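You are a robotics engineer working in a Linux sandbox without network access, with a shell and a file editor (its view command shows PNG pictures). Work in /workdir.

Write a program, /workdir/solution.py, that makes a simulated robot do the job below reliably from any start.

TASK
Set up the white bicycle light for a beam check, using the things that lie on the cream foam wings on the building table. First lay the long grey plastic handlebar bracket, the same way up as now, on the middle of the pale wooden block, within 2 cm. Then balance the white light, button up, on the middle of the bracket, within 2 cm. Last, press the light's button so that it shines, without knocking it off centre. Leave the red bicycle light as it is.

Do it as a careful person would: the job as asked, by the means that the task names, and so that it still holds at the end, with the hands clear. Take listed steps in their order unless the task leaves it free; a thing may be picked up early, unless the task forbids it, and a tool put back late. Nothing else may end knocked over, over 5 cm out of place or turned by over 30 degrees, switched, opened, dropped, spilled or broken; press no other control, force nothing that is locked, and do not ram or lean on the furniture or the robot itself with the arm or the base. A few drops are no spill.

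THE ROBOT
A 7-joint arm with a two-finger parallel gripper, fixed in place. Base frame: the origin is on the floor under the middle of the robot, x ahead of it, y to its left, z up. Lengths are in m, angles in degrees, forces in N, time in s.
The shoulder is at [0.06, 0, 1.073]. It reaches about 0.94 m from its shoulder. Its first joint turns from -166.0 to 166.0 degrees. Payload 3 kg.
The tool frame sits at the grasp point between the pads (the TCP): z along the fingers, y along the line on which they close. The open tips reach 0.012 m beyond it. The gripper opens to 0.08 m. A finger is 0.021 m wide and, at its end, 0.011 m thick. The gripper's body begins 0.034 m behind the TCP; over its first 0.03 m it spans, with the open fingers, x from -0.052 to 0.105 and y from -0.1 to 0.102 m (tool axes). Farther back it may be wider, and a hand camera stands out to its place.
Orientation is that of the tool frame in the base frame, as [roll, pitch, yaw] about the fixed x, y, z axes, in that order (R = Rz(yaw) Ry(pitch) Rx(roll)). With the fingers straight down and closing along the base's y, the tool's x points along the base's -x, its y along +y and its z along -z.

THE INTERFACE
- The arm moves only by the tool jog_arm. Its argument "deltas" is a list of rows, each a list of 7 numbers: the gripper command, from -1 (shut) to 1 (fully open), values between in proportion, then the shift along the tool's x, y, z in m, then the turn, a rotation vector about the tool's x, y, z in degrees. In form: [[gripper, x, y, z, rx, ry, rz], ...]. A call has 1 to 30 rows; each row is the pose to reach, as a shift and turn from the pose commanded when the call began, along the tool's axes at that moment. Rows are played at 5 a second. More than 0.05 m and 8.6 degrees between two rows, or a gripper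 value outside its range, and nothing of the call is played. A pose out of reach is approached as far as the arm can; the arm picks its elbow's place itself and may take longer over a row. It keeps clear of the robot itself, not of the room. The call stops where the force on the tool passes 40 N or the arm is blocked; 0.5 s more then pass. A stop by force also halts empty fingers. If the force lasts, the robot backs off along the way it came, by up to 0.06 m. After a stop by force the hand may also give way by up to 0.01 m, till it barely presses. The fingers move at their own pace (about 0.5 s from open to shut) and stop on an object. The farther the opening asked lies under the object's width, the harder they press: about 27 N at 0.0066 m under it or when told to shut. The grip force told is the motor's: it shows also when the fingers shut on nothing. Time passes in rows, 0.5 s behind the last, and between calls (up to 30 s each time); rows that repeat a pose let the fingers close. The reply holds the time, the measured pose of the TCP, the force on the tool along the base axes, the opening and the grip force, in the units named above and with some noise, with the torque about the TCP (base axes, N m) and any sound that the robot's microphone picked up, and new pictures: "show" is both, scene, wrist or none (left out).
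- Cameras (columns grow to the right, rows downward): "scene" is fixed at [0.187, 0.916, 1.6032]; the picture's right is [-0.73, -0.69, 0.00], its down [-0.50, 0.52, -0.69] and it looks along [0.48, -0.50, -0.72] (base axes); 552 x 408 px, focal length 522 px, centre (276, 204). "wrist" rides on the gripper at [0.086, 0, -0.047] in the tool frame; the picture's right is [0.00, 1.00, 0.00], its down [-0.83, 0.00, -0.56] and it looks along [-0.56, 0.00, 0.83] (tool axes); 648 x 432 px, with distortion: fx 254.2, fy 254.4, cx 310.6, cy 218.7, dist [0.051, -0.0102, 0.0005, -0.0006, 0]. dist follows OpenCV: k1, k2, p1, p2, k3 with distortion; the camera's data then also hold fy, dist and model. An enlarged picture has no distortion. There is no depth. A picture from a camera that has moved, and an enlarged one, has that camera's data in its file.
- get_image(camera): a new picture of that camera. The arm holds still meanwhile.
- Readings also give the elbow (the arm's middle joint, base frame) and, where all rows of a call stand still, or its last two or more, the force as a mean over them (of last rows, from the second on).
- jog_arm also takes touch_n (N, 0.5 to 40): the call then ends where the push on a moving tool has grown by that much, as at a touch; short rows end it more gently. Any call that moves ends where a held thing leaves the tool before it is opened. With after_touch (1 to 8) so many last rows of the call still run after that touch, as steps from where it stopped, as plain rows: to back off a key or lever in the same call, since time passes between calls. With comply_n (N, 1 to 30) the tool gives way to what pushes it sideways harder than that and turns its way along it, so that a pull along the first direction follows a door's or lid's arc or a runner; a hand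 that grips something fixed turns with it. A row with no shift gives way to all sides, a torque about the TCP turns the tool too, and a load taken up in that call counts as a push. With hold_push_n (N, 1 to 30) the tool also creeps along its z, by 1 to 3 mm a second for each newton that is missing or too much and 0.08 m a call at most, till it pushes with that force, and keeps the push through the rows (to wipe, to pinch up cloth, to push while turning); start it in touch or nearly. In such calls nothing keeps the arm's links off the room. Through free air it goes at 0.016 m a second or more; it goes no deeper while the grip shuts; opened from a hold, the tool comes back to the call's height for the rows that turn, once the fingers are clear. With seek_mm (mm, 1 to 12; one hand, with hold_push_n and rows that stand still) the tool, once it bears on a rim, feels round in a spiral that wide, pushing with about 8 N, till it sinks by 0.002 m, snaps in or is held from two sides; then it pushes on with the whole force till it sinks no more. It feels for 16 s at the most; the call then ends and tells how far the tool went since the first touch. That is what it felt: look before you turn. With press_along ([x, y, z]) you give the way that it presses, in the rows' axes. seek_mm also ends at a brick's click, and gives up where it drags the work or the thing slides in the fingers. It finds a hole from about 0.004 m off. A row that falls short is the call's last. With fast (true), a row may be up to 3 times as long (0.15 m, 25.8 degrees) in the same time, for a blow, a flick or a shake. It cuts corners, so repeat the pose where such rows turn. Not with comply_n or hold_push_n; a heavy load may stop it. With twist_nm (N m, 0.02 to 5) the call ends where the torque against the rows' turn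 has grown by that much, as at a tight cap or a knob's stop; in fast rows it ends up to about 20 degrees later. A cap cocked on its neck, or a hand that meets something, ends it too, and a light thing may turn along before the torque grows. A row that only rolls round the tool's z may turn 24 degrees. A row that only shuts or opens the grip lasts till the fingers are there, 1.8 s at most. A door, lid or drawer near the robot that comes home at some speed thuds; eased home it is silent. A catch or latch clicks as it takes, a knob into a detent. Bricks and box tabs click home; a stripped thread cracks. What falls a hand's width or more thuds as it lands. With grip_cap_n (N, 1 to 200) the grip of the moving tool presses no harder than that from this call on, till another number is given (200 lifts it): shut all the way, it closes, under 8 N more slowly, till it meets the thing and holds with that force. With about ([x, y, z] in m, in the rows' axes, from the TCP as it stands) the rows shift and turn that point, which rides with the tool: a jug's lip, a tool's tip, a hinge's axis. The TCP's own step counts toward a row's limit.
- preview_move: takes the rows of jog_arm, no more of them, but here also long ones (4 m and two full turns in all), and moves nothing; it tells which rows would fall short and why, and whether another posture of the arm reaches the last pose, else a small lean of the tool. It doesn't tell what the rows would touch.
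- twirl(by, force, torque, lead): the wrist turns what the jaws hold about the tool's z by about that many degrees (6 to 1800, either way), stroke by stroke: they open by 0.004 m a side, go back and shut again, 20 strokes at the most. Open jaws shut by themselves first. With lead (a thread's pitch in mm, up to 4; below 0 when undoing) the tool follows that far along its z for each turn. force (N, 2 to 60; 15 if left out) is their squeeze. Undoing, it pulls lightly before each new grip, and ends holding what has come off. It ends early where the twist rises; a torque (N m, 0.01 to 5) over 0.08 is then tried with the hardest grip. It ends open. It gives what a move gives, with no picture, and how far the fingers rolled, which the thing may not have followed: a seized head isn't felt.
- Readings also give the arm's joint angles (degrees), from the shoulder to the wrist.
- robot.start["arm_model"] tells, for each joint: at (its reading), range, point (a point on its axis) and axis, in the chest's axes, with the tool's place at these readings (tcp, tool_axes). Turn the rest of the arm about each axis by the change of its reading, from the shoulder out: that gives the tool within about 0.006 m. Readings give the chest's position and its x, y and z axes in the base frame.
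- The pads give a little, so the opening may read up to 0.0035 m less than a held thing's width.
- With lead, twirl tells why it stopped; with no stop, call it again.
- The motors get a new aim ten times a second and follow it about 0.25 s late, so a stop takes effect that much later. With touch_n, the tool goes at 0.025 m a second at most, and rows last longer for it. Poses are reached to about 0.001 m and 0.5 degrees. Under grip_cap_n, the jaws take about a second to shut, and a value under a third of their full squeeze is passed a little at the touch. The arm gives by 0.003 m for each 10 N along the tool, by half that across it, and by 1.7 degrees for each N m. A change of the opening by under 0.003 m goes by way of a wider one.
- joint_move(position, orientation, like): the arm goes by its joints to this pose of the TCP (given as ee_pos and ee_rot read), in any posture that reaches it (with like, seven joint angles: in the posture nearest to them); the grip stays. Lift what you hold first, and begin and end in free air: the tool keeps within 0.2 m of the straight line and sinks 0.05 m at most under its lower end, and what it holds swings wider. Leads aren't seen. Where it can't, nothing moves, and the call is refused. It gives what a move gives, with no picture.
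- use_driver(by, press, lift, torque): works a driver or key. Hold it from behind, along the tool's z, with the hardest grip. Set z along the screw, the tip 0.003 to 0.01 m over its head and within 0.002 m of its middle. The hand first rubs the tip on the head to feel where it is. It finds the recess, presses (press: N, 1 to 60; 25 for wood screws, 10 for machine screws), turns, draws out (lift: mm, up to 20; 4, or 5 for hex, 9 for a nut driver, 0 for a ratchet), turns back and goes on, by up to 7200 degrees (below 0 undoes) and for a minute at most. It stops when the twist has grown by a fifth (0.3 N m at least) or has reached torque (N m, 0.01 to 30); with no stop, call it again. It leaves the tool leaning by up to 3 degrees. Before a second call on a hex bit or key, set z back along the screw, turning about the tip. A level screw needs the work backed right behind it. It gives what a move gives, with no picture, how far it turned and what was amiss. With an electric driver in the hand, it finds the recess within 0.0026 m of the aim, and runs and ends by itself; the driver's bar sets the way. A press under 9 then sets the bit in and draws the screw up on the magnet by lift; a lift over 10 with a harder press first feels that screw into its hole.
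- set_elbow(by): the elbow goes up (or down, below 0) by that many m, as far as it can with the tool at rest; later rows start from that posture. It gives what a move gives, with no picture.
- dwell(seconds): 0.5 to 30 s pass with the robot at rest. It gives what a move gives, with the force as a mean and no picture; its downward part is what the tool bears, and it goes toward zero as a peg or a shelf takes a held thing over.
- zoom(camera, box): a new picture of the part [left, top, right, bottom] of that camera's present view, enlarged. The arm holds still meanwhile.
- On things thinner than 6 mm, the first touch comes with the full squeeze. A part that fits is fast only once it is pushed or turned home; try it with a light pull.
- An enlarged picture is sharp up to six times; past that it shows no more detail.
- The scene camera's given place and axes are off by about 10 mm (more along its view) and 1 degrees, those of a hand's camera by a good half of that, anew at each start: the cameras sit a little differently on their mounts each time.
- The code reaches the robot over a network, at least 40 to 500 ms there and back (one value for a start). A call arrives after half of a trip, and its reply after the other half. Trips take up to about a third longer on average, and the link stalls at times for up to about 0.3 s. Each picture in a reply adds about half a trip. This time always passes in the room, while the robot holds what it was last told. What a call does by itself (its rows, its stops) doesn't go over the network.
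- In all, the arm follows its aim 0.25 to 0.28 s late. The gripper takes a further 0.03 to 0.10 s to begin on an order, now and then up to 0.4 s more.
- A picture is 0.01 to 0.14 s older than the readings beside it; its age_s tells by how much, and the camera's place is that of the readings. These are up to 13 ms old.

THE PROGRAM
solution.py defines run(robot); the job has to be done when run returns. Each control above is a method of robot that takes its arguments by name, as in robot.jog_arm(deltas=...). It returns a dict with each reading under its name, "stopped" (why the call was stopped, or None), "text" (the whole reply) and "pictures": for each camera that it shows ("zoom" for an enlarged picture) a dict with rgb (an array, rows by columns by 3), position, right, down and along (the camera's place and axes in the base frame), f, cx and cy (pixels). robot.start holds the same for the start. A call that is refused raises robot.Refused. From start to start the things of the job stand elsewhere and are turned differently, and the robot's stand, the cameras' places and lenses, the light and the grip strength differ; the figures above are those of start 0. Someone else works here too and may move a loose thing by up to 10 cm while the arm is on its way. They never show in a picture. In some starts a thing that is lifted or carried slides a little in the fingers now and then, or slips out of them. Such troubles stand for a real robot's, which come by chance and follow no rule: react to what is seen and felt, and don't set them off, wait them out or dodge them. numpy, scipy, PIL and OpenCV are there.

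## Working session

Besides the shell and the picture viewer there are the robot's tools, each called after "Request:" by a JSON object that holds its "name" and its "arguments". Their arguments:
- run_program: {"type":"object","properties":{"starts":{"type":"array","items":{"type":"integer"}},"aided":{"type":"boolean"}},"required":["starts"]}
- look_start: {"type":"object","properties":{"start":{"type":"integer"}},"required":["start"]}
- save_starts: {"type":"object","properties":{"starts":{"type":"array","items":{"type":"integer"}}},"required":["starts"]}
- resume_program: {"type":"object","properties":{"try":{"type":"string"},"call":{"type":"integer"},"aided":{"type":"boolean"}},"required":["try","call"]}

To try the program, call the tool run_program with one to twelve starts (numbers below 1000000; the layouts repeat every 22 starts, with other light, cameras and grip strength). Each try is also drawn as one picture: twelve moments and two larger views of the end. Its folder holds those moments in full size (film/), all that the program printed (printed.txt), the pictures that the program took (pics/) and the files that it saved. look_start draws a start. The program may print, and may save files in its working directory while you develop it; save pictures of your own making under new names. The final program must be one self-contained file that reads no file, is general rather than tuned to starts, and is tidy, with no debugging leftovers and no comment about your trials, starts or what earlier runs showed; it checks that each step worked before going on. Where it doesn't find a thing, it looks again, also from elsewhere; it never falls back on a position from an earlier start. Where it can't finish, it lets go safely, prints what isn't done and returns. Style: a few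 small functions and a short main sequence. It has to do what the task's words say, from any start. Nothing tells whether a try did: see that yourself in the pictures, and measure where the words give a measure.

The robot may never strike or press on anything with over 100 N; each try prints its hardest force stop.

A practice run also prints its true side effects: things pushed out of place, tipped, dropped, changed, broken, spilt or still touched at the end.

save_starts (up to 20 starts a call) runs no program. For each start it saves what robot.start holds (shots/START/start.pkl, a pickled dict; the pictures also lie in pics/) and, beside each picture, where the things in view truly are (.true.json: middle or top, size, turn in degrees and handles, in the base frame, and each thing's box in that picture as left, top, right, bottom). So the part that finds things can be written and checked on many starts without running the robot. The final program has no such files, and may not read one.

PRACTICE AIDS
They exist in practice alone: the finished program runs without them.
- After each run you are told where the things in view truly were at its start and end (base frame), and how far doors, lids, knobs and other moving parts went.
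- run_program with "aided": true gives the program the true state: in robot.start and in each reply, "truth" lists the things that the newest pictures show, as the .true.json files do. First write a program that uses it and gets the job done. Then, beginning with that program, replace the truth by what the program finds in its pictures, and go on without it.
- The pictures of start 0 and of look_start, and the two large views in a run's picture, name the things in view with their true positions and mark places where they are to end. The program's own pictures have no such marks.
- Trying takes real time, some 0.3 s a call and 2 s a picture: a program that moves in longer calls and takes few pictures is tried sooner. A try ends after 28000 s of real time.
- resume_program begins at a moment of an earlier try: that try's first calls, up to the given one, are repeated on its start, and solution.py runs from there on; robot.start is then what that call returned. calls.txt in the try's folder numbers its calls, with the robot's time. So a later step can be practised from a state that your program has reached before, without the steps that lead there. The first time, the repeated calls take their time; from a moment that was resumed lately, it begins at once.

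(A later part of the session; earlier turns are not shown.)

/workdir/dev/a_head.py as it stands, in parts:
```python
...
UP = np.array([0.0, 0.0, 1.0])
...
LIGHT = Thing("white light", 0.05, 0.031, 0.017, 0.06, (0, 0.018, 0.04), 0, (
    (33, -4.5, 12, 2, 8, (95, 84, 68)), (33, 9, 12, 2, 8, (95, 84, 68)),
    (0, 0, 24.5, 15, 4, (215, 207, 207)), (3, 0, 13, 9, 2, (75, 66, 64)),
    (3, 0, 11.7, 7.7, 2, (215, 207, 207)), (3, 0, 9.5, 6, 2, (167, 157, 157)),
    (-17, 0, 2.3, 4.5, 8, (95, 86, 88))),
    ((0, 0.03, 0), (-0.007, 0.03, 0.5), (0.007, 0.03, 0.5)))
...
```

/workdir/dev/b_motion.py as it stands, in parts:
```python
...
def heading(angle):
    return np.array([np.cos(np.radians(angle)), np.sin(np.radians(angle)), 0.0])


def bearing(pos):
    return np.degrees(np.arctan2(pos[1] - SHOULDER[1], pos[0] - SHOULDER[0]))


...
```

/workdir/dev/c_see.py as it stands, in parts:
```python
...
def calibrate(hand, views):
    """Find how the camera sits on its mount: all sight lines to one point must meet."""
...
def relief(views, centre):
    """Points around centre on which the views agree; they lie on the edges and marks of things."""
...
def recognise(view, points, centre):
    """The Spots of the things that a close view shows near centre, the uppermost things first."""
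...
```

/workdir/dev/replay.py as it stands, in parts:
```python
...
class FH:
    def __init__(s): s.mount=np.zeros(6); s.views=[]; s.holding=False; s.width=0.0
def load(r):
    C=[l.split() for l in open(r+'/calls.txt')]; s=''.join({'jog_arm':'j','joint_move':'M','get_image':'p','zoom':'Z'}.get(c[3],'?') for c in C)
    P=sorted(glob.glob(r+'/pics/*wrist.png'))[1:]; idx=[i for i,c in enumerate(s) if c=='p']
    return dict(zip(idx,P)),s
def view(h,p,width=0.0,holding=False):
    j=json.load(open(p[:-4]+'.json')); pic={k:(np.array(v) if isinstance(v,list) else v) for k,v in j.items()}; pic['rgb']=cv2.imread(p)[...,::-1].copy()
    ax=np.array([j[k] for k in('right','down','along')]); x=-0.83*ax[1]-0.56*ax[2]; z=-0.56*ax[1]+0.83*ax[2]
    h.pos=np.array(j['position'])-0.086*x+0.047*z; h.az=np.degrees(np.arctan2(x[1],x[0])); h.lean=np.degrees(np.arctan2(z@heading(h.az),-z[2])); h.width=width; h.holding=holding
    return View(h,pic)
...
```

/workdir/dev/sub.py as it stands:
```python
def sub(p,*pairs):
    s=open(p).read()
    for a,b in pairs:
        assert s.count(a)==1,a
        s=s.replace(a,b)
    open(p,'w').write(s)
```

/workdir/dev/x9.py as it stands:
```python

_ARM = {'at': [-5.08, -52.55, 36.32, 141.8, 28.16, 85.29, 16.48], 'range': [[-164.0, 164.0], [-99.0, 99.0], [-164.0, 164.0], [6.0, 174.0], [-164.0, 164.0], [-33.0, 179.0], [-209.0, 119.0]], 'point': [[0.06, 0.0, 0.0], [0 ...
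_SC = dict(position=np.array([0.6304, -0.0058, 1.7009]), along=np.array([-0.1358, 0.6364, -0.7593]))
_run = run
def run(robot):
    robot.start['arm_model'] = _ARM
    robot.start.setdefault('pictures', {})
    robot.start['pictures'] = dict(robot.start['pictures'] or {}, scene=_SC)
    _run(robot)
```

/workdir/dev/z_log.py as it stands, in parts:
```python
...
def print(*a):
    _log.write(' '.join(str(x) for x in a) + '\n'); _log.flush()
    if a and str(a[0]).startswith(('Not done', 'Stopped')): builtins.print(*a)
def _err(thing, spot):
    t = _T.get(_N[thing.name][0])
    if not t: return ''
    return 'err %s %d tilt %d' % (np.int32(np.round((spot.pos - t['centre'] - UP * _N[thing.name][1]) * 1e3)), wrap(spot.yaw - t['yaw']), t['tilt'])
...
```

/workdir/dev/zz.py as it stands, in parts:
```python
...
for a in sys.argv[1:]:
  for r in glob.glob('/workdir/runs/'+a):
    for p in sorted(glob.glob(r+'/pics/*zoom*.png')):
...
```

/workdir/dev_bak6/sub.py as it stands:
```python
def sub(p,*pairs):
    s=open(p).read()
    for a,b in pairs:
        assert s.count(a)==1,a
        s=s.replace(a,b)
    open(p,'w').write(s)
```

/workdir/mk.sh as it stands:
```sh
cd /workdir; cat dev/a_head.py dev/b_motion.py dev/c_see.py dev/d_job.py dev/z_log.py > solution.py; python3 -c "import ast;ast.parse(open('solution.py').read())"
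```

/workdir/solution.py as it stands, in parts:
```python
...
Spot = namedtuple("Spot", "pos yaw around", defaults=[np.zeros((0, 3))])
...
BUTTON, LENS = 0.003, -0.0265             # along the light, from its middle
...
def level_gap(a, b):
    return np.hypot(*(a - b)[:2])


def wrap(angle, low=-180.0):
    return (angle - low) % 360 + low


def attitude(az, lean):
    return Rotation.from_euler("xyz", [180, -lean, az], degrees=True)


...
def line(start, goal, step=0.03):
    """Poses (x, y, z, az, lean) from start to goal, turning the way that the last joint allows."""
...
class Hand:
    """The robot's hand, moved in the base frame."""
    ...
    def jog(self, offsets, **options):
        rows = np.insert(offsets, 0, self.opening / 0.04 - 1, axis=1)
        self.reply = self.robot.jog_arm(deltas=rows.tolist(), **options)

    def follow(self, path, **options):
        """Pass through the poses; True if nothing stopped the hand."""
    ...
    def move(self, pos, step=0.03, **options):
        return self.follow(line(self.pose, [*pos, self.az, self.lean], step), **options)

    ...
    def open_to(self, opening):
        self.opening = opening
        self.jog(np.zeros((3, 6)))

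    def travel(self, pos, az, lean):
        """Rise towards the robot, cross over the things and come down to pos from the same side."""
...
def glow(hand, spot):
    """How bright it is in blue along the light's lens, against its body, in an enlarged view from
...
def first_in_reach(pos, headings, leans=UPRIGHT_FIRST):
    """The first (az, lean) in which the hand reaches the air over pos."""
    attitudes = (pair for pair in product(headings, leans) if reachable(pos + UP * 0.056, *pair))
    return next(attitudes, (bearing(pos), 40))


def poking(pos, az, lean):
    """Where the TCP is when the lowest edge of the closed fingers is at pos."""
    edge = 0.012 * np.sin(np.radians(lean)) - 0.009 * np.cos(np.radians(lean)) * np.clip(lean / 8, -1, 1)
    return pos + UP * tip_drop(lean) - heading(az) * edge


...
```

```bash
cd /workdir && for r in runs/04[5-9]* runs/05*; do n=$(ls $r/pics/*zoom*.png 2>/dev/null | wc -l); echo -n "${r#runs/}:$((n/2)) "; done; echo; python3 - <<'E'
import pickle,glob,json
r='runs/052_start105/pics/'
print(open(r+'125_zoom.json').read()[:600]); print(open(r+'124_wrist.json').read()[:600])
import os
print(os.listdir('shots')[:50])
E
cat shots/17/pics/000_scene.true.json | head -c 1800
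```

```text
045_start12:2 045_start14:1 045_start8:1 046_start84:1 048_start84:3 049_start86:2 049_start87:1 049_start88:3 049_start89:3 049_start90:1 049_start91:1 049_start92:1 049_start93:1 049_start94:2 049_start95:2 050_start0:1 050_start3:1 050_start7:1 051_start100:3 051_start101:1 051_start96:1 051_start97:1 051_start98:1 051_start99:1 052_start102:1 052_start103:1 052_start104:1 052_start105:8 052_start106:1 052_start107:1 
{"position": [0.8172, 0.5347, 1.0816], "right": [0.5741, -0.8187, 0.0061], "down": [-0.8188, -0.5741, 0.0078], "along": [-0.0029, -0.0095, -1.0], "f": 700.9, "cx": 322.7, "cy": 87.2, "age_s": 0.05}
{"position": [0.8172, 0.5348, 1.0815], "right": [0.5742, -0.8187, 0.0062], "down": [-0.8187, -0.5741, 0.0079], "along": [-0.0029, -0.0096, -1.0], "f": 254.2, "cx": 310.6, "cy": 218.7, "fy": 254.4, "dist": [0.051, -0.0102, 0.0005, -0.0006, 0], "model": "radial", "age_s": 0.046}
['3', '84', '39', '23', '33', '8', '5', '17', '35', '26', '27', '21', '9', '2', '11', '25', '13', '6', '14', '19', '29', '30', '24', '36', '7', '0', '31', '22', '20', '10', '18', '15', '32', '37', '12', '16', '4', '38', '1', '28', '34']
{"time_s": 0.0, "things": [{"name": "handlebar bracket", "centre": [0.434, 0.739, 0.9], "size": [0.085, 0.036, 0.022], "yaw": -90.0, "tilt": 3, "foot_top_z": [0.887, 0.913], "box": [360, 319, 397, 369]}, {"name": "spruce block", "centre": [0.782, 0.514, 0.897], "size": [0.16, 0.09, 0.018], "yaw": -179.0, "tilt": 3, "foot_top_z": [0.886, 0.908], "box": [108, 269, 205, 345]}, {"name": "white bicycle light", "centre": [0.467, 0.377, 0.903], "size": [0.05, 0.031, 0.017], "yaw": 47.0, "tilt": 3, "foot_top_z": [0.893, 0.913], "box": [274, 187, 293, 210]}, {"name": "white light button", "centre": [0.469, 0.38, 0.912], "handles": [[0.469, 0.38, 0.914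]], "moves": "slides", "axis": [0.0, -0.05, -1.0], "now": -0.0, "shut_open": [0.0, 0.001], "box": [280, 194, 286, 201]}, {"name": "blue battery pack", "centre": [0.293, 0.379, 0.915], "size": [0.037, 0.106, 0.042], "yaw": -96.0, "tilt": 3, "foot_top_z": [0.893, 0.937], "box": [331, 157, 382, 189]}, {"name": "rubber strap", "centre": [0.507, 0.414, 0.896], "moves": "turns", "axis": [-0.74, 0.68, -0.04], "pivot": [0.482, 0.393, 0.898], "now": 0.2, "shut_open": [-85.0, 85.0], "box": [259, 207, 284, 234]}, {"name": "foam wing", "centre": [0.289, 0.482, 0.884], "size": [0.294, 1.498, 0.024], "yaw": -90.0, "tilt": 0, "foot_top_z": [0.872, 0.896], "box": [24, 109, 552, 408]}, {"name": "balance lead", "centre": [0.202, 0.374, 0.911], "moves": "turns", "axis": [-0.56, 0.83, 0.0], "pivot": [0.243, 0.383, 0.907], "now": -0.1, "shut_open": [-80.0, 80.0], "box": [382, 148, 399, 170]}, {"name": "white battery pack", "centre": [0.344, 0.54, 0.904], "size": [0.039, 0.116, 0.037], "yaw": -88.0, "tilt": 3, "foot_top_z": [0.885, 0.924], "box": [340, 219, 400, 261]}, {"name": "red battery lead", "centre": [0.214, 0.395, 0.9], "moves": "turns", "axis": 
```

```bash
cd /workdir && sed -i 's/s.holding=False; s.width=0.0$/s.holding=False; s.width=0.0; s.missed=[]/' dev/replay.py && python3 - <<'E'
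import sys,re; sys.path.insert(0,'/workdir/dev')
from replay import *
r='runs/052_start105'
P,s=load(r); K=sorted(P); h=FH(); V=[view(h,P[k]) for k in K[:7]]; calibrate(h,V)
groups=[[i for i in range(m.start(),m.end()) if s[i]=='p'] for m in re.finditer(r'Mjj?p(jp){2,3}',s)]
for g in groups[:2]: calibrate(h,[view(h,P[k]) for k in g])
print(list(h.mount.round(5)))
for g in groups[3:]:
    W=[view(h,P[k]) for k in g]; c=W[0].eye*[1,1,0]+heading(bearing(W[0].eye))*0.015+UP*0.93
    kn=recognise(W[0],relief(W,c),c); print(g,[(t.name[:5],sp.pos.round(4),sp.yaw) for t,sp in kn.items()])
E
```

```text
[np.float64(-0.00257), np.float64(0.00409), np.float64(-0.00193), np.float64(0.00345), np.float64(0.00269), np.float64(0.0085)]
[68, 70, 72] [('brack', array([0.7851, 0.5162, 0.924 ]), 210), ('woode', array([0.7837, 0.5162, 0.906 ]), 180)]
[92, 94, 96] [('white', array([0.7894, 0.5172, 0.942 ]), 214), ('woode', array([0.7831, 0.5152, 0.904 ]), 182)]
[117, 119, 121] [('white', array([0.789 , 0.5177, 0.944 ]), 214), ('woode', array([0.7838, 0.5146, 0.906 ]), 182)]
[142, 144, 146] [('white', array([0.7906, 0.5189, 0.944 ]), 214), ('woode', array([0.7844, 0.5145, 0.906 ]), 180)]
[167, 169, 171] [('white', array([0.7912, 0.5199, 0.944 ]), 214), ('woode', array([0.7847, 0.5143, 0.906 ]), 180)]
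[192, 194, 196] [('white', array([0.7922, 0.5211, 0.942 ]), 214), ('woode', array([0.7845, 0.5153, 0.906 ]), 180)]
[217, 219, 221] [('white', array([0.791 , 0.5214, 0.944 ]), 214), ('woode', array([0.7847, 0.5171, 0.906 ]), 4)]
[242, 244, 246] [('white', array([0.7915, 0.5215, 0.944 ]), 214), ('woode', array([0.7851, 0.5154, 0.906 ]), 4)]
[267, 269, 271] [('white', array([0.7924, 0.5217, 0.942 ]), 214), ('woode', array([0.7839, 0.5165, 0.906 ]), 4)]
[293, 295, 297] [('white', array([0.7939, 0.523 , 0.942 ]), 214), ('woode', array([0.7848, 0.5174, 0.904 ]), 4)]
```

```bash
cd /workdir && head -2 dev/x9.py | tail -1 | cut -c1-50; cat > dev/x11h.py <<'E'
exec_arm = None
def _setup(robot):
    robot.start['arm_model'] = _ARM
    hand = Hand(robot)
    if 'ee_pos' not in hand.reply: hand.reply = robot.dwell(seconds=0.5)
    hand.mount = np.array([-0.00257, 0.00409, -0.00193, 0.00345, 0.00269, 0.0085]); hand.views = [None] * 13
    return hand
def _tr(r):
    T = {x['name']: x for x in r.get('truth', [])}
    return ' '.join('%s %s t%s' % (n[:9], T[n]['centre'], T[n].get('tilt', T[n].get('now'))) for n in ('white bicycle light', 'white light button', 'handlebar bracket') if n in T)
E
cat > dev/x11.py <<'E'
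def run(robot):
    hand = _setup(robot)
    spot = Spot(np.array([0.789, 0.5177, 0.944]), 214)
    button = spot.pos + heading(spot.yaw) * BUTTON + UP * 0.002
    az, lean = first_in_reach(button, [34]); pos = poking(button, az, lean)
    print('att', az, lean, pos)
    hand.open_to(0); hand.travel(pos + UP * 0.012, az, lean)
    hand.move(pos + UP * 0.003, 0.003)
    base = hand.pos.copy(); cmd = 0
    back = attitude(az, lean).inv().apply(-UP)
    for k in list(range(22)) + list(range(21, -1, -1)):
        d = 0.0003 if cmd <= k and not getattr(hand, 'up', 0) else -0.0003
        if k == 21 and getattr(hand, 'top', 0): hand.up = 1; d = -0.0003
        if k == 21: hand.top = 1
        hand.jog(np.array([[*(back * d), 0, 0, 0]] * 2), show='wrist' if k % 3 == 0 else 'none')
        r = hand.reply
        print('S', k, np.round((hand.pos - pos) * 1e3, 1), r['wrist_force'], re.findall(r'heard[^\n]*', r['text']), _tr(r))
    print(r['text'])
E
sh mk.sh; (head -2 dev/x9.py; cat dev/x11h.py dev/x11.py) >> solution.py; python3 -c "import ast;ast.parse(open('solution.py').read())"
```

```text
_ARM = {'at': [-5.08, -52.55, 36.32, 141.8, 28.16,
```

Request:
{"name": "resume_program", "arguments": {"try": "052_start105", "call": 128, "aided": true}}

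```text
start 105: the program ran to its end; ended at 303 s after 48 calls; force stops 0; side effects: none; picture: runs/053_start105/film.png
truly, at the start (base frame, m): handlebar bracket middle [0.434, 0.739, 0.9], turned -90.0 degrees; spruce block middle [0.782, 0.514, 0.897], turned -179.0 degrees; white bicycle light middle [0.467, 0.377, 0.903], turned 47.0 degrees; white light button middle [0.469, 0.38, 0.912], slid to -0.0 (shut 0.0, open 0.001); blue battery pack middle [0.293, 0.379, 0.915], turned -96.0 degrees; rubber strap middle [0.507, 0.414, 0.896], turned to 0.2 degrees (shut -85.0, open 85.0); foam wing middle [0.289, 0.482, 0.884], turned -90.0 degrees; white battery pack middle [0.344, 0.54, 0.904], turned -88.0 degrees; balance lead middle [0.202, 0.374, 0.911], turned to -0.1 degrees (shut -80.0, open 80.0); black battery lead middle [0.217, 0.381, 0.898], turned to -0.3 degrees (shut -70.0, open 70.0); red battery lead middle [0.214, 0.395, 0.9], turned to -0.5 degrees (shut -70.0, open 70.0); black battery lead middle [0.263, 0.529, 0.892], turned to -0.4 degrees (shut -70.0, open 70.0); black battery lead middle [0.179, 0.416, 0.902], turned to 0.0 degrees (shut -80.0, open 80.0); red battery lead middle [0.149, 0.414, 0.925], turned to -0.0 degrees (shut -80.0, open 80.0); red battery lead middle [0.259, 0.534, 0.893], turned to -0.6 degrees (shut -70.0, open 70.0); balance lead middle [0.227, 0.535, 0.9], turned to -0.9 degrees (shut -80.0, open 80.0)
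truly, at the end (base frame, m): handlebar bracket middle [0.785, 0.518, 0.917], turned -150.0 degrees; spruce block middle [0.782, 0.514, 0.897], turned -179.0 degrees; white bicycle light middle [0.789, 0.519, 0.935], turned -148.0 degrees; white light button middle [0.786, 0.518, 0.945], slid to -0.0 (shut 0.0, open 0.001); rubber strap middle [0.74, 0.494, 0.934], turned to -5.5 degrees (shut -85.0, open 85.0); rubber strap middle [0.727, 0.681, 0.896], turned to 0.2 degrees (shut -85.0, open 85.0); red light button middle [0.675, 0.701, 0.91], slid to -0.0 (shut 0.0, open 0.001); red bicycle light middle [0.672, 0.7, 0.9], turned 0.0 degrees; metal servo middle [0.7, 0.926, 1.076], turned -78.0 degrees; lamp cord middle [1.011, 0.295, 0.647]
truly, parts that move: white light button slides from 0 (shut) to 1 (open) mm: -0 at the start, -0 to 1.2 on the way, -0 at the end; rubber strap turns from -85 (shut) to 85 (open) degrees: 0.2 at the start, 0.1 to 0.2 on the way, 0.1 at the end; balance lead turns from -80 (shut) to 80 (open) degrees: -0.1 at the start, -0.1 to -0.1 on the way, -0.1 at the end; black battery lead turns from -70 (shut) to 70 (open) degrees: -0.3 at the start, -0.4 to -0.3 on the way, -0.4 at the end; red battery lead turns from -70 (shut) to 70 (open) degrees: -0.5 at the start, -0.6 to -0.5 on the way, -0.6 at the end; black battery lead turns from -70 (shut) to 70 (open) degrees: -0.4 at the start, -0.5 to -0.4 on the way, -0.5 at the end; black battery lead turns from -80 (shut) to 80 (open) degrees: 0 at the start, 0 to 0 on the way, 0 at the end; red battery lead turns from -80 (shut) to 80 (open) degrees: -0 at the start, -0 to -0 on the way, -0 at the end
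```

```bash
cd /workdir && grep -vE '^(go|open)' runs/053_start105/log.txt | cut -c1-230
```

```text
att 34 30 [0.78800037 0.51702574 0.96250833]
S 0 [ 1.3 -0.1  2.8] [0.5, 0.5, 0.4] [] white bic [0.787, 0.518, 0.936] t3 white lig [0.785, 0.517, 0.945] t-0.0 handlebar [0.785, 0.518, 0.917] t3
S 1 [ 1.4 -0.2  3.2] [-0.8, -0.5, 0.1] [] white bic [0.787, 0.518, 0.936] t3 white lig [0.785, 0.517, 0.945] t-0.0 handlebar [0.785, 0.518, 0.917] t3
S 2 [ 1.4 -0.3  3. ] [-0.4, 0.3, -0.4] [] white bic [0.787, 0.518, 0.936] t3 white lig [0.785, 0.517, 0.945] t-0.0 handlebar [0.785, 0.518, 0.917] t3
S 3 [ 1.5 -1.1  2. ] [-1.1, 0.5, -0.5] [] white bic [0.787, 0.518, 0.936] t3 white lig [0.785, 0.517, 0.945] t-0.0 handlebar [0.785, 0.518, 0.917] t3
S 4 [ 1.5 -1.1  2.1] [0.2, 0.7, 0.9] [] white bic [0.787, 0.518, 0.936] t3 white lig [0.785, 0.517, 0.945] t-0.0 handlebar [0.785, 0.518, 0.917] t3
S 5 [ 1.5 -1.1  2.1] [0.1, -0.4, -0.5] [] white bic [0.787, 0.518, 0.936] t3 white lig [0.785, 0.517, 0.945] t-0.0 handlebar [0.785, 0.518, 0.917] t3
S 6 [ 1.3 -1.3  1.1] [-0.3, -0.1, 0.1] [] white bic [0.787, 0.518, 0.936] t3 white lig [0.785, 0.517, 0.945] t-0.0 handlebar [0.785, 0.518, 0.917] t3
S 7 [ 1.3 -0.2  1.1] [-0.7, 0.8, -0.5] [] white bic [0.787, 0.518, 0.936] t3 white lig [0.785, 0.517, 0.945] t-0.0 handlebar [0.785, 0.518, 0.917] t3
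S 8 [ 2.  -0.2  0.9] [-0.5, -0.6, 0.7] [] white bic [0.787, 0.518, 0.936] t3 white lig [0.785, 0.517, 0.945] t-0.0 handlebar [0.785, 0.518, 0.917] t3
S 9 [ 2.  -0.2  0.9] [0.0, -0.1, -0.7] [] white bic [0.787, 0.518, 0.936] t3 white lig [0.785, 0.517, 0.945] t-0.0 handlebar [0.785, 0.518, 0.917] t3
S 10 [ 2.3 -1.2  0.8] [-0.5, -0.5, -0.5] [] white bic [0.787, 0.518, 0.936] t3 white lig [0.785, 0.517, 0.945] t-0.0 handlebar [0.785, 0.518, 0.917] t3
S 11 [ 2.4 -1.2 -0.3] [0.0, -0.1, 0.0] [] white bic [0.787, 0.518, 0.935] t2 white lig [0.785, 0.517, 0.945] t-0.0 handlebar [0.785, 0.518, 0.917] t3
S 12 [ 2.4 -1.2 -0.3] [0.2, -0.6, 0.8] [] white bic [0.787, 0.518, 0.935] t2 white lig [0.785, 0.517, 0.945] t-0.0 handlebar [0.785, 0.518, 0.917] t3
S 13 [ 2.3 -1.2 -0.9] [0.5, -0.1, 0.3] [] white bic [0.787, 0.518, 0.935] t3 white lig [0.785, 0.516, 0.945] t0.0001 handlebar [0.785, 0.518, 0.917] t3
S 14 [ 2.1 -1.3 -1.4] [0.0, -0.2, 1.4] [] white bic [0.787, 0.518, 0.935] t3 white lig [0.784, 0.516, 0.944] t0.0006 handlebar [0.785, 0.518, 0.917] t3
S 15 [ 2.1 -1.3 -1.4] [-0.8, 0.2, 2.1] [] white bic [0.787, 0.518, 0.935] t3 white lig [0.784, 0.516, 0.944] t0.0006 handlebar [0.785, 0.518, 0.917] t3
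S 16 [ 3.  -1.  -1.8] [0.7, 0.6, 1.3] ['heard: click'] white bic [0.788, 0.518, 0.935] t3 white lig [0.785, 0.517, 0.944] t0.001 handlebar [0.786, 0.518, 0.917] t3
S 17 [ 3.  -1.1 -2. ] [0.4, 0.1, 2.0] [] white bic [0.788, 0.518, 0.935] t3 white lig [0.785, 0.517, 0.943] t0.0011 handlebar [0.786, 0.518, 0.917] t3
S 18 [ 2.8 -0.7 -2.1] [0.7, 0.8, 3.6] [] white bic [0.788, 0.518, 0.935] t3 white lig [0.785, 0.517, 0.943] t0.0012 handlebar [0.786, 0.518, 0.917] t3
S 19 [ 2.7 -0.6 -2.1] [0.1, -0.8, 2.4] [] white bic [0.788, 0.519, 0.935] t3 white lig [0.785, 0.517, 0.943] t0.0012 handlebar [0.786, 0.518, 0.917] t3
S 20 [ 2.7 -0.6 -2.1] [0.7, -0.1, 2.4] [] white bic [0.788, 0.519, 0.935] t3 white lig [0.785, 0.517, 0.943] t0.0012 handlebar [0.786, 0.518, 0.917] t3
S 21 [ 3.5 -0.2 -2.1] [-0.5, 0.3, 2.2] [] white bic [0.789, 0.519, 0.935] t3 white lig [0.786, 0.517, 0.943] t0.0012 handlebar [0.787, 0.519, 0.917] t3
S 21 [ 2.7 -0.4 -2.1] [0.0, 0.4, 3.4] [] white bic [0.788, 0.519, 0.935] t3 white lig [0.785, 0.517, 0.943] t0.0012 handlebar [0.786, 0.518, 0.917] t3
S 20 [ 3.2 -0.3 -2.1] [-0.2, -0.2, 2.0] [] white bic [0.788, 0.519, 0.935] t3 white lig [0.785, 0.517, 0.943] t0.0012 handlebar [0.786, 0.519, 0.917] t3
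S 19 [ 4.   0.1 -1.3] [-0.7, 0.5, 1.7] [] white bic [0.789, 0.519, 0.935] t3 white lig [0.786, 0.518, 0.944] t0.0004 handlebar [0.786, 0.519, 0.917] t3
S 18 [ 2.7 -0.6 -1.7] [-0.6, 0.1, 1.5] ['heard: click'] white bic [0.788, 0.519, 0.935] t3 white lig [0.785, 0.517, 0.944] t0.0009 handlebar [0.785, 0.518, 0.917] t3
S 17 [ 2.7 -0.5 -1. ] [-0.2, 0.1, 1.4] [] white bic [0.788, 0.519, 0.935] t3 white lig [0.785, 0.517, 0.944] t0.0004 handlebar [0.785, 0.518, 0.917] t3
S 16 [ 2.7 -0.5 -0.9] [0.2, 0.2, 0.5] [] white bic [0.788, 0.519, 0.935] t3 white lig [0.785, 0.517, 0.944] t0.0002 handlebar [0.785, 0.518, 0.917] t3
S 15 [ 1.8 -1.  -0.4] [0.8, 0.1, 0.6] [] white bic [0.788, 0.519, 0.935] t3 white lig [0.785, 0.518, 0.945] t-0.0 handlebar [0.785, 0.518, 0.917] t3
S 14 [ 2.7 -0.5 -0.1] [0.2, 0.7, -0.1] [] white bic [0.788, 0.519, 0.935] t2 white lig [0.786, 0.518, 0.945] t-0.0 handlebar [0.785, 0.518, 0.917] t3
S 13 [ 2.7 -0.6 -0.1] [-0.6, 1.0, 0.2] [] white bic [0.788, 0.519, 0.935] t2 white lig [0.786, 0.518, 0.945] t-0.0 handlebar [0.785, 0.518, 0.917] t3
S 12 [ 1.4 -0.2  0.1] [-0.8, 0.2, -0.3] [] white bic [0.788, 0.519, 0.935] t2 white lig [0.786, 0.518, 0.945] t-0.0 handlebar [0.785, 0.518, 0.917] t3
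S 11 [ 1.4 -0.2  0.1] [-0.5, 0.8, -0.6] [] white bic [0.789, 0.519, 0.935] t3 white lig [0.786, 0.518, 0.945] t-0.0 handlebar [0.785, 0.518, 0.917] t3
S 10 [ 1.4 -0.2 -0. ] [0.7, -0.4, -0.6] [] white bic [0.789, 0.519, 0.935] t3 white lig [0.786, 0.518, 0.945] t-0.0 handlebar [0.785, 0.518, 0.917] t3
S 9 [ 1.4 -0.2 -0. ] [0.1, 0.8, 0.2] [] white bic [0.789, 0.519, 0.935] t3 white lig [0.786, 0.518, 0.945] t-0.0 handlebar [0.785, 0.518, 0.917] t3
S 8 [ 1.9 -1.   1. ] [-0.7, -0.3, 0.7] [] white bic [0.789, 0.519, 0.935] t3 white lig [0.786, 0.518, 0.945] t-0.0 handlebar [0.785, 0.518, 0.917] t3
S 7 [ 2.  -1.1  1. ] [1.0, -0.1, 0.2] [] white bic [0.789, 0.519, 0.935] t3 white lig [0.786, 0.518, 0.945] t-0.0 handlebar [0.785, 0.518, 0.917] t3
S 6 [ 2.  -1.   1.7] [-0.3, 1.0, -0.6] [] white bic [0.789, 0.519, 0.935] t3 white lig [0.786, 0.518, 0.945] t-0.0 handlebar [0.785, 0.518, 0.917] t3
S 5 [ 2.  -0.9  1.6] [0.5, 0.1, -0.7] [] white bic [0.789, 0.519, 0.935] t3 white lig [0.786, 0.518, 0.945] t-0.0 handlebar [0.785, 0.518, 0.917] t3
S 4 [ 1.9 -1.3  3.1] [-0.3, 0.0, 0.8] [] white bic [0.789, 0.519, 0.935] t3 white lig [0.786, 0.518, 0.945] t-0.0 handlebar [0.785, 0.518, 0.917] t3
S 3 [ 1.9 -1.3  2.9] [0.8, -0.2, 0.2] [] white bic [0.789, 0.519, 0.935] t3 white lig [0.786, 0.518, 0.945] t-0.0 handlebar [0.785, 0.518, 0.917] t3
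S 2 [ 1.9 -1.3  3. ] [0.5, -0.2, -0.9] [] white bic [0.789, 0.519, 0.935] t3 white lig [0.786, 0.518, 0.945] t-0.0 handlebar [0.785, 0.518, 0.917] t3
S 1 [ 1.9 -1.3  3. ] [-1.1, 0.4, 0.5] [] white bic [0.789, 0.519, 0.935] t3 white lig [0.786, 0.518, 0.945] t-0.0 handlebar [0.785, 0.518, 0.917] t3
S 0 [ 1.9 -1.3  3. ] [-0.6, 0.8, -0.3] [] white bic [0.789, 0.519, 0.935] t3 white lig [0.786, 0.518, 0.945] t-0.0 handlebar [0.785, 0.518, 0.917] t3
clock: 303.0
ee_pos: [0.7899, 0.5157, 0.9655]
ee_rot: [-179.7, -29.7, 34.0]
wrist_force: [-0.6, 0.8, -0.3]
wrist_torque: [0.0, 0.01, 0.01]
grip_width: 0.0
grip_force: 30.5
joint angles: [33.4, 66.6, 4.8, 38.6, -5.9, 45.2, -176.9]
elbow: [0.3284, 0.1844, 1.1236]
joints allow a turn about the tool's z of: [310.0, -30.0]
chest position: [0.0002, -0.0001, 1.0731]
chest axes: [[1.0, 0.0, 0.0], [0.0, 1.0, 0.0], [0.0, 0.0, 1.0]]
```

```bash
cd /workdir && cat > dev/prep.py <<'E'
import sys,re,pickle; sys.path.insert(0,'/workdir/dev')
from replay import *
def one(r):
    P,s=load(r); K=sorted(P); h=FH(); V=[view(h,P[k]) for k in K[:7]]; calibrate(h,V)
    groups=[[i for i in range(m.start(),m.end()) if s[i]=='p'] for m in re.finditer(r'Mjj?p(jp){2,3}',s)]
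    for g in groups[:2]: calibrate(h,[view(h,P[k]) for k in g])
    z=s.index('Z'); g=[g for g in groups if g[0]<z][-1]
    W=[view(h,P[k]) for k in g]; c=W[0].eye*[1,1,0]+heading(bearing(W[0].eye))*0.015+UP*0.93
    sp=recognise(W[0],relief(W,c),c)[LIGHT]
    return r.split('/')[-1],z+1,[float(x) for x in h.mount.round(5)],[float(x) for x in sp.pos.round(4)],int(sp.yaw)
from multiprocessing import Pool
R=Pool(2).map(one,['/workdir/runs/'+a for a in sys.argv[1:]])
for x in R: print(x)
open('/workdir/dev/x12d.py','w').write('_CASES = %r\n'%R)
E
python3 dev/prep.py 052_start105 051_start100 049_start88 049_start89 049_start86 049_start94 049_start95 052_start102; sed -n 1,3p runs/052_start105/calls.txt
```

```text
1 1.6 s jog_arm
2 8.1 s joint_move
3 9.2 s jog_arm
```

```bash
cd /workdir && cat dev/x12d.py; python3 dev/prep.py 052_start105 2>&1 | tail
```

```text
_CASES = [('052_start105', 103, [-0.00257, 0.00409, -0.00193, 0.00345, 0.00269, 0.0085], [0.7894, 0.5172, 0.942], 214), ('051_start100', 143, [-0.00018, 0.00155, 0.00601, 0.00076, 0.00015, -0.00108], [0.7919, 0.4226, 0.946], 210), ('049_start88', 252, [0.00404, 0.00761, -0.00443, -0.00586, 0.00373, 0.00403], [0.7075, 0.3082, 0.95], 206), ('049_start89', 147, [0.00316, -0.00191, -0.00053, -0.00383, -0.00085, 0.01059], [0.7067, 0.3836, 0.948], 210), ('049_start86', 106, [0.00559, 0.00067, 0.00483, -0.00317, -0.00014, 0.00469], [0.6779, 0.4042, 0.946], 208), ('049_start94', 100, [0.00121, 0.00045, 0.00254, -5e-05, -0.00166, -0.00178], [0.698, 0.4411, 0.944], 204), ('049_start95', 125, [-0.00196, 0.00487, 0.00114, 0.00032, 0.00479, 0.0027], [0.8087, 0.4639, 0.942], 204), ('052_start102', 122, [0.00196, 0.00261, -0.01331, 0.00515, -0.0014, 0.01145], [0.7039, 0.4511, 0.944], 214)]
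```

```bash
cd /workdir && rm -f log.txt && cat > dev/x12d.py <<'E'
_CASES = [('052_start105', 103, [-0.00257, 0.00409, -0.00193, 0.00345, 0.00269, 0.0085], [0.7894, 0.5172, 0.942], 214), ('051_start100', 143, [-0.00018, 0.00155, 0.00601, 0.00076, 0.00015, -0.00108], [0.7919, 0.4226, 0.946], 210), ('049_start88', 252, [0.00404, 0.00761, -0.00443, -0.00586, 0.00373, 0.00403], [0.7075, 0.3082, 0.95], 206), ('049_start89', 147, [0.00316, -0.00191, -0.00053, -0.00383, -0.00085, 0.01059], [0.7067, 0.3836, 0.948], 210), ('049_start86', 106, [0.00559, 0.00067, 0.00483, -0.00317, -0.00014, 0.00469], [0.6779, 0.4042, 0.946], 208), ('049_start94', 100, [0.00121, 0.00045, 0.00254, -5e-05, -0.00166, -0.00178], [0.698, 0.4411, 0.944], 204), ('049_start95', 125, [-0.00196, 0.00487, 0.00114, 0.00032, 0.00479, 0.0027], [0.8087, 0.4639, 0.942], 204), ('052_start102', 122, [0.00196, 0.00261, -0.01331, 0.00515, -0.0014, 0.01145], [0.7039, 0.4511, 0.944], 214)]
E
cat > dev/x12.py <<'E'
def _press(hand, spot, kind):
    button = spot.pos + heading(spot.yaw) * BUTTON + UP * 0.002
    headings = sorted(range(spot.yaw, spot.yaw + 360, 45),
                      key=lambda az: abs(wrap(az - bearing(button))) + 90 * bool((az - spot.yaw) % 180))
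    az, lean = first_in_reach(button, headings)
    pos = poking(button, az, lean)
    hand.open_to(0)
    hand.travel(pos + UP * 0.012, az, lean)
    P = lambda *zs: [np.array([*(pos + UP * z / 1000), az, lean]) for z in zs]
    if kind == 'A':
        down = line(hand.pose, [*(pos - UP * 0.009), az, lean], 0.001)
        back = line(down[-1], [*(pos + UP * 0.02), az, lean], 0.015)
        hand.follow([*down, *back], touch_n=2.5, after_touch=3)
    elif kind == 'B': hand.follow(P(6, 0, -6, -6, 6, 20))
    elif kind == 'C': hand.follow(P(8, 5, 2, -1, -4, -7, -7, 6, 20))
    elif kind == 'D': hand.follow(P(4, -8, -8, 20))
    return lean, re.findall(r'heard[^\n]*', hand.reply['text']), hand.reply['stopped']
def run(robot):
    robot.start['arm_model'] = _ARM
    hand = Hand(robot)
    if 'ee_pos' not in hand.reply: hand.reply = robot.dwell(seconds=0.5)
    name, _, mount, pos, yaw = min(_CASES, key=lambda c: (c[0] != _PICK, level_gap(np.array(c[3]), hand.pos)))
    hand.mount = np.array(mount); hand.views = [None] * 13; hand.opening = 0.08
    spot = Spot(np.array(pos), yaw)
    before = glow(hand, spot); t0 = np.array(_T['white bicycle light']['centre']); p0 = spot.pos; old = t0
    print('RESULT case', name, _err(LIGHT, spot))
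    for kind in _KINDS:
        out = _press(hand, spot, kind)
        after = glow(hand, spot); t = _T['white bicycle light']; new = np.array(t['centre'])
        on, off = np.max(after - maximum_filter1d(before, 11)), np.max(before - maximum_filter1d(after, 11))
        print('RESULT', kind, 'ON ' if on > .125 else 'OFF' if off > .125 else '---', '%.2f %.2f' % (on, off), out, np.round((new - old) * 1000), t['yaw'], t['tilt'])
        before, old = after, new
        spot = Spot(p0 + (new - t0) * [1, 1, 0], spot.yaw)
E
cat > x.sh <<'E'
cd /workdir; sh mk.sh; (head -2 dev/x9.py; cat dev/x12d.py; echo "_PICK, _KINDS = '$1', '$2'"; cat dev/x12.py) >> solution.py; python3 -c "import ast;ast.parse(open('solution.py').read())"
E
sh x.sh 052_start105 BCDBCDBCDBCDAAA
```

```text
(no output)
```

Request:
{"name": "resume_program", "arguments": {"try": "052_start105", "call": 103, "aided": true}}

```text
start 105: the program ran to its end; ended at 503 s after 168 calls; force stops 0; side effects: none; picture: runs/054_start105/film.png
truly, at the start (base frame, m): handlebar bracket middle [0.434, 0.739, 0.9], turned -90.0 degrees; spruce block middle [0.782, 0.514, 0.897], turned -179.0 degrees; white bicycle light middle [0.467, 0.377, 0.903], turned 47.0 degrees; white light button middle [0.469, 0.38, 0.912], slid to -0.0 (shut 0.0, open 0.001); blue battery pack middle [0.293, 0.379, 0.915], turned -96.0 degrees; rubber strap middle [0.507, 0.414, 0.896], turned to 0.2 degrees (shut -85.0, open 85.0); foam wing middle [0.289, 0.482, 0.884], turned -90.0 degrees; white battery pack middle [0.344, 0.54, 0.904], turned -88.0 degrees; balance lead middle [0.202, 0.374, 0.911], turned to -0.1 degrees (shut -80.0, open 80.0); black battery lead middle [0.217, 0.381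, 0.898], turned to -0.3 degrees (shut -70.0, open 70.0); red battery lead middle [0.214, 0.395, 0.9], turned to -0.5 degrees (shut -70.0, open 70.0); black battery lead middle [0.263, 0.529, 0.892], turned to -0.4 degrees (shut -70.0, open 70.0); black battery lead middle [0.179, 0.416, 0.902], turned to 0.0 degrees (shut -80.0, open 80.0); red battery lead middle [0.149, 0.414, 0.925], turned to -0.0 degrees (shut -80.0, open 80.0); red battery lead middle [0.259, 0.534, 0.893], turned to -0.6 degrees (shut -70.0, open 70.0); balance lead middle [0.227, 0.535, 0.9], turned to -0.9 degrees (shut -80.0, open 80.0)
truly, at the end (base frame, m): handlebar bracket middle [0.783, 0.518, 0.917], turned -150.0 degrees; spruce block middle [0.782, 0.515, 0.897], turned -179.0 degrees; white bicycle light middle [0.792, 0.526, 0.935], turned -146.0 degrees; white light button middle [0.789, 0.524, 0.945], slid to -0.0 (shut 0.0, open 0.001); rubber strap middle [0.744, 0.498, 0.932], turned to -2.6 degrees (shut -85.0, open 85.0); rubber strap middle [0.727, 0.681, 0.896], turned to 0.2 degrees (shut -85.0, open 85.0); red light button middle [0.675, 0.701, 0.91], slid to -0.0 (shut 0.0, open 0.001); red bicycle light middle [0.672, 0.7, 0.9], turned 0.0 degrees; metal servo middle [0.7, 0.926, 1.076], turned -78.0 degrees; white battery pack middle [0.344, 0.54, 0.904], turned -88.0 degrees; foam wing middle [0.289, 0.482, 0.884], turned -90.0 degrees; thread spool middle [0.618, 0.922, 1.078], turned -43.0 degrees
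truly, parts that move: white light button slides from 0 (shut) to 1 (open) mm: -0 at the start, -0 to -0 on the way, -0 at the end; rubber strap turns from -85 (shut) to 85 (open) degrees: 0.2 at the start, 0.1 to 0.2 on the way, 0.1 at the end; balance lead turns from -80 (shut) to 80 (open) degrees: -0.1 at the start, -0.1 to -0.1 on the way, -0.1 at the end; black battery lead turns from -70 (shut) to 70 (open) degrees: -0.3 at the start, -0.4 to -0.3 on the way, -0.4 at the end; red battery lead turns from -70 (shut) to 70 (open) degrees: -0.5 at the start, -0.6 to -0.5 on the way, -0.6 at the end; black battery lead turns from -70 (shut) to 70 (open) degrees: -0.4 at the start, -0.5 to -0.4 on the way, -0.5 at the end; black battery lead turns from -80 (shut) to 80 (open) degrees: 0 at the start, 0 to 0 on the way, 0 at the end; red battery lead turns from -80 (shut) to 80 (open) degrees: -0 at the start, -0 to -0 on the way, -0 at the end
```

```bash
cd /workdir && grep RESULT runs/054*/log.txt | cut -c8-200
```

```text
case 052_start105 err [ 2  1 -3] 2 tilt 3
B ON  0.23 0.00 (30, ['heard: click'], None) [0. 1. 0.] -148.0 3
C OFF 0.00 0.22 (32, ['heard: click'], None) [ 1.  1. -1.] -148.0 3
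D ON  0.21 0.00 (32, ['heard: click'], None) [0. 1. 0.] -148.0 3
B OFF 0.00 0.23 (32, ['heard: click'], None) [0. 0. 0.] -148.0 3
C ON  0.28 0.00 (32, ['heard: click'], None) [0. 2. 0.] -147.0 3
D OFF 0.00 0.29 (32, ['heard: click'], None) [1. 1. 0.] -147.0 3
B ON  0.15 0.00 (32, ['heard: click'], None) [1. 1. 0.] -147.0 3
C OFF 0.00 0.19 (34, ['heard: click'], None) [0. 0. 0.] -147.0 3
D ON  0.20 0.00 (34, ['heard: click'], None) [0. 0. 0.] -147.0 3
B OFF 0.00 0.20 (34, ['heard: click'], None) [0. 1. 0.] -147.0 3
C ON  0.20 0.00 (34, ['heard: click'], None) [1. 0. 0.] -146.0 3
D OFF 0.00 0.17 (34, ['heard: click'], None) [0. 0. 0.] -146.0 3
A ON  0.21 0.00 (34, ['heard: click'], None) [0. 1. 0.] -146.0 3
A --- 0.00 0.02 (34, ['heard: click, click'], None) [1. 0. 0.] -146.0 3
A OFF 0.00 0.16 (34, ['heard: click'], None) [0. 1. 0.] -146.0 3
```

```bash
cd /workdir && python3 - <<'E'
import sys; sys.path.insert(0,'dev')
from sub import sub
sub('dev/x12.py',("    elif kind == 'D':","    elif kind == 'E': hand.follow(P(6, 0, -7, -7, 6, 20))\n    elif kind == 'F': hand.follow(P(6, 0, -10, -10, 6, 20))\n    elif kind == 'G': hand.follow(P(6, 0, -5, -5, 6, 20))\n    elif kind == 'D':"))
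E
sh x.sh auto EEEGEEFEEGEF
```

```text
(no output)
```

Request:
{"name": "resume_program", "arguments": {"try": "051_start100", "call": 143, "aided": true}}

```text
start 100: the program ran to its end; ended at 544 s after 138 calls; force stops 0; side effects: none; picture: runs/055_start100/film.png
truly, at the start (base frame, m): handlebar bracket middle [0.602, 0.751, 0.897], turned -90.0 degrees; spruce block middle [0.789, 0.417, 0.899], turned 179.0 degrees; white bicycle light middle [0.338, 0.427, 0.897], turned -37.0 degrees; white light button middle [0.34, 0.426, 0.907], slid to -0.0 (shut 0.0, open 0.001); balance lead middle [0.277, 0.485, 0.9], turned to -0.9 degrees (shut -80.0, open 80.0); red battery lead middle [0.309, 0.484, 0.893], turned to -0.6 degrees (shut -70.0, open 70.0); black battery lead middle [0.313, 0.479, 0.892], turned to -0.4 degrees (shut -70.0, open 70.0); white battery pack middle [0.394, 0.489, 0.904], turned -88.0 degrees; balance lead middle [0.2, 0.482, 0.914], turned to -0.0 degrees (shut -80.0, open 80.0); black battery lead middle [0.222, 0.439, 0.903], turned to 0.0 degrees (shut -80.0, open 80.0); black battery lead middle [0.258, 0.475, 0.89], turned to 0.0 degrees (shut -80.0, open 80.0); red battery lead middle [0.248, 0.493, 0.89], turned to 0.0 degrees (shut -80.0, open 80.0); red battery lead middle [0.199, 0.364, 0.925], turned to -0.0 degrees (shut -80.0, open 80.0); blue battery pack middle [0.343, 0.329, 0.915], turned -96.0 degrees; red battery lead middle [0.214, 0.435, 0.897], turned to 0.0 degrees (shut -80.0, open 80.0); rubber strap middle [0.379, 0.391, 0.894], turned to 0.2 degrees (shut -85.0, open 85.0)
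truly, at the end (base frame, m): handlebar bracket middle [0.792, 0.419, 0.919], turned -155.0 degrees; spruce block middle [0.789, 0.417, 0.899], turned 179.0 degrees; white bicycle light middle [0.805, 0.427, 0.937], turned -151.0 degrees; white light button middle [0.803, 0.426, 0.947], slid to -0.0 (shut 0.0, open 0.001); rubber strap middle [0.756, 0.405, 0.934], turned to -2.0 degrees (shut -85.0, open 85.0); rubber strap middle [0.777, 0.631, 0.896], turned to 0.2 degrees (shut -85.0, open 85.0); red bicycle light middle [0.722, 0.65, 0.9], turned 0.0 degrees; brushless motor middle [0.964, 0.843, 1.066], turned -70.0 degrees; motor bell middle [0.964, 0.843, 1.078], turned to -0.0 degrees (shut 0.0, open 360.0); foam wing middle [0.339, 0.432, 0.884], turned -90.0 degrees; white battery pack middle [0.394, 0.49, 0.904], turned -88.0 degrees; metal servo middle [0.75, 0.875, 1.076], turned -78.0 degrees
truly, parts that move: white light button slides from 0 (shut) to 1 (open) mm: -0 at the start, -0 to -0 on the way, -0 at the end; balance lead turns from -80 (shut) to 80 (open) degrees: -0.9 at the start, -1.1 to -0.9 on the way, -1.1 at the end; red battery lead turns from -70 (shut) to 70 (open) degrees: -0.6 at the start, -0.8 to -0.6 on the way, -0.8 at the end; black battery lead turns from -70 (shut) to 70 (open) degrees: -0.4 at the start, -0.5 to -0.4 on the way, -0.5 at the end; balance lead turns from -80 (shut) to 80 (open) degrees: -0 at the start, -0 to -0 on the way, -0 at the end; black battery lead turns from -80 (shut) to 80 (open) degrees: 0 at the start, 0 to 0 on the way, 0 at the end; black battery lead turns from -80 (shut) to 80 (open) degrees: 0 at the start, 0 to 0 on the way, -0 at the end; red battery lead turns from -80 (shut) to 80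 (open) degrees: 0 at the start, 0 to 0 on the way, -0 at the end
```

Request:
{"name": "resume_program", "arguments": {"try": "049_start89", "call": 147, "aided": true}}

```text
start 89: the program ran to its end; ended at 437 s after 127 calls; force stops 0; side effects: light bracket was dropped, not set down; picture: runs/056_start89/film.png
truly, at the start (base frame, m): handlebar bracket middle [0.499, 0.735, 0.898], turned -90.0 degrees; spruce block middle [0.703, 0.38, 0.901], turned -177.0 degrees; white bicycle light middle [0.539, 0.315, 0.903], turned -156.0 degrees; white light button middle [0.536, 0.314, 0.913], slid to -0.0 (shut 0.0, open 0.001); rubber strap middle [0.488, 0.297, 0.895], turned to 4.2 degrees (shut -85.0, open 85.0); blue battery pack middle [0.293, 0.329, 0.915], turned -96.0 degrees; foam wing middle [0.289, 0.432, 0.884], turned -90.0 degrees; balance lead middle [0.202, 0.324, 0.911], turned to -0.1 degrees (shut -80.0, open 80.0); black battery lead middle [0.217, 0.331, 0.898], turned to -0.3 degrees (shut -70.0, open 70.0); red battery lead middle [0.214, 0.345, 0.9], turned to -0.5 degrees (shut -70.0, open 70.0)
truly, at the end (base frame, m): handlebar bracket middle [0.452, 0.584, 0.903], turned -148.0 degrees; spruce block middle [0.713, 0.361, 0.902], turned -177.0 degrees; white bicycle light middle [0.679, 0.37, 0.919], turned -154.0 degrees; white light button middle [0.677, 0.369, 0.929], slid to -0.0 (shut 0.0, open 0.001); rubber strap middle [0.629, 0.35, 0.915], turned to 0.4 degrees (shut -85.0, open 85.0); rubber strap middle [0.727, 0.631, 0.896], turned to 0.2 degrees (shut -85.0, open 85.0); red light button middle [0.675, 0.651, 0.91], slid to -0.0 (shut 0.0, open 0.001); red bicycle light middle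 [0.672, 0.65, 0.9], turned 0.0 degrees; foam wing middle [0.289, 0.432, 0.884], turned -90.0 degrees; white battery pack middle [0.344, 0.49, 0.904], turned -88.0 degrees; blue battery pack middle [0.293, 0.329, 0.915], turned -96.0 degrees; fibreboard building board middle [0.373, 0.555, 0.874], turned -90.0 degrees
truly, parts that move: white light button slides from 0 (shut) to 1 (open) mm: -0 at the start, -0 to -0 on the way, -0 at the end; rubber strap turns from -85 (shut) to 85 (open) degrees: 4.2 at the start, 0.2 to 4.2 on the way, 4.2 at the end; balance lead turns from -80 (shut) to 80 (open) degrees: -0.1 at the start, -1 to -0.1 on the way, -0.3 at the end; black battery lead turns from -70 (shut) to 70 (open) degrees: -0.3 at the start, -0.5 to -0.3 on the way, -0.5 at the end; red battery lead turns from -70 (shut) to 70 (open) degrees: -0.5 at the start, -0.6 to -0.5 on the way, -0.6 at the end; black battery lead turns from -70 (shut) to 70 (open) degrees: -0.4 at the start, -0.5 to -0.4 on the way, -0.5 at the end; balance lead turns from -80 (shut) to 80 (open) degrees: -1 at the start, -1.3 to -1 on the way, -1.3 at the end; black battery lead turns from -80 (shut) to 80 (open) degrees: 0 at the start, 0 to 0 on the way, 0 at the end
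```

Request:
{"name": "resume_program", "arguments": {"try": "049_start86", "call": 106, "aided": true}}

```text
start 86: the program ran to its end; ended at 411 s after 138 calls; force stops 0; side effects: none; picture: runs/057_start86/film.png
truly, at the start (base frame, m): handlebar bracket middle [0.434, 0.659, 0.902], turned -90.0 degrees; spruce block middle [0.675, 0.404, 0.9], turned -5.0 degrees; white bicycle light middle [0.552, 0.494, 0.895], turned -125.0 degrees; white light button middle [0.55, 0.492, 0.905], slid to -0.0 (shut 0.0, open 0.001); silver battery pack marked 7 middle [0.06, 0.488, 0.903], turned -88.0 degrees; silver battery pack marked 2 middle [0.062, 0.608, 0.91], turned -85.0 degrees; striped battery pack middle [-0.103, 0.509, 0.902], turned -90.0 degrees; balance lead middle [0.15, 0.482, 0.914], turned to -0.0 degrees (shut -80.0, open 80.0); black battery lead middle [0.139, 0.471, 0.906], turned to -0.2 degrees (shut -70.0, open 70.0); red battery lead middle [0.141, 0.475, 0.899], turned to -0.2 degrees (shut -70.0, open 70.0); balance lead middle [0.144, 0.617, 0.927], turned to -0.0 degrees (shut -80.0, open 80.0); red battery lead middle [0.138, 0.614, 0.915], turned to -0.1 degrees (shut -70.0, open 70.0); striped battery pack middle [-0.118, 0.622, 0.91], turned -87.0 degrees; silver battery pack marked 5 middle [0.022, 0.336, 0.91], turned -92.0 degrees; red battery lead middle [0.105, 0.339, 0.922], turned to -0.3 degrees (shut -70.0, open 70.0); red battery lead middle [0.146, 0.641, 0.915], turned to -0.0 degrees (shut -80.0, open 80.0)
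truly, at the end (base frame, m): handlebar bracket middle [0.677, 0.406, 0.92], turned 28.0 degrees; spruce block middle [0.675, 0.405, 0.9], turned -5.0 degrees; white bicycle light middle [0.676, 0.406, 0.938], turned -151.0 degrees; white light button middle [0.674, 0.405, 0.948], slid to -0.0 (shut 0.0, open 0.001); rubber strap middle [0.627, 0.383, 0.933], turned to 7.6 degrees (shut -85.0, open 85.0); rubber strap middle [0.727, 0.631, 0.896], turned to 0.2 degrees (shut -85.0, open 85.0); red light button middle [0.675, 0.651, 0.91], slid to -0.0 (shut 0.0, open 0.001); red bicycle light middle [0.672, 0.65, 0.9], turned 0.0 degrees; foam wing middle [0.289, 0.432, 0.884], turned -90.0 degrees; white battery pack middle [0.344, 0.49, 0.904], turned -88.0 degrees; blue battery pack middle [0.293, 0.329, 0.915], turned -96.0 degrees; fibreboard building board middle [0.373, 0.555, 0.874], turned -90.0 degrees; blue battery pack middle [0.303, 0.607, 0.914], turned -94.0 degrees
truly, parts that move: white light button slides from 0 (shut) to 1 (open) mm: -0 at the start, -0 to -0 on the way, -0 at the end; balance lead turns from -80 (shut) to 80 (open) degrees: -0 at the start, -0 to -0 on the way, -0 at the end; black battery lead turns from -70 (shut) to 70 (open) degrees: -0.2 at the start, -0.5 to -0.2 on the way, -0.5 at the end; red battery lead turns from -70 (shut) to 70 (open) degrees: -0.2 at the start, -0.2 to -0.2 on the way, -0.2 at the end; balance lead turns from -80 (shut) to 80 (open) degrees: -0 at the start, -0 to -0 on the way, -0 at the end; red battery lead turns from -70 (shut) to 70 (open) degrees: -0.1 at the start, -0.1 to -0.1 on the way, -0.1 at the end; red battery lead turns from -70 (shut) to 70 (open) degrees: -0.3 at the start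, -0.3 to -0.3 on the way, -0.3 at the end; red battery lead turns from -80 (shut) to 80 (open) degrees: -0 at the start, -0 to -0 on the way, -0 at the end
```

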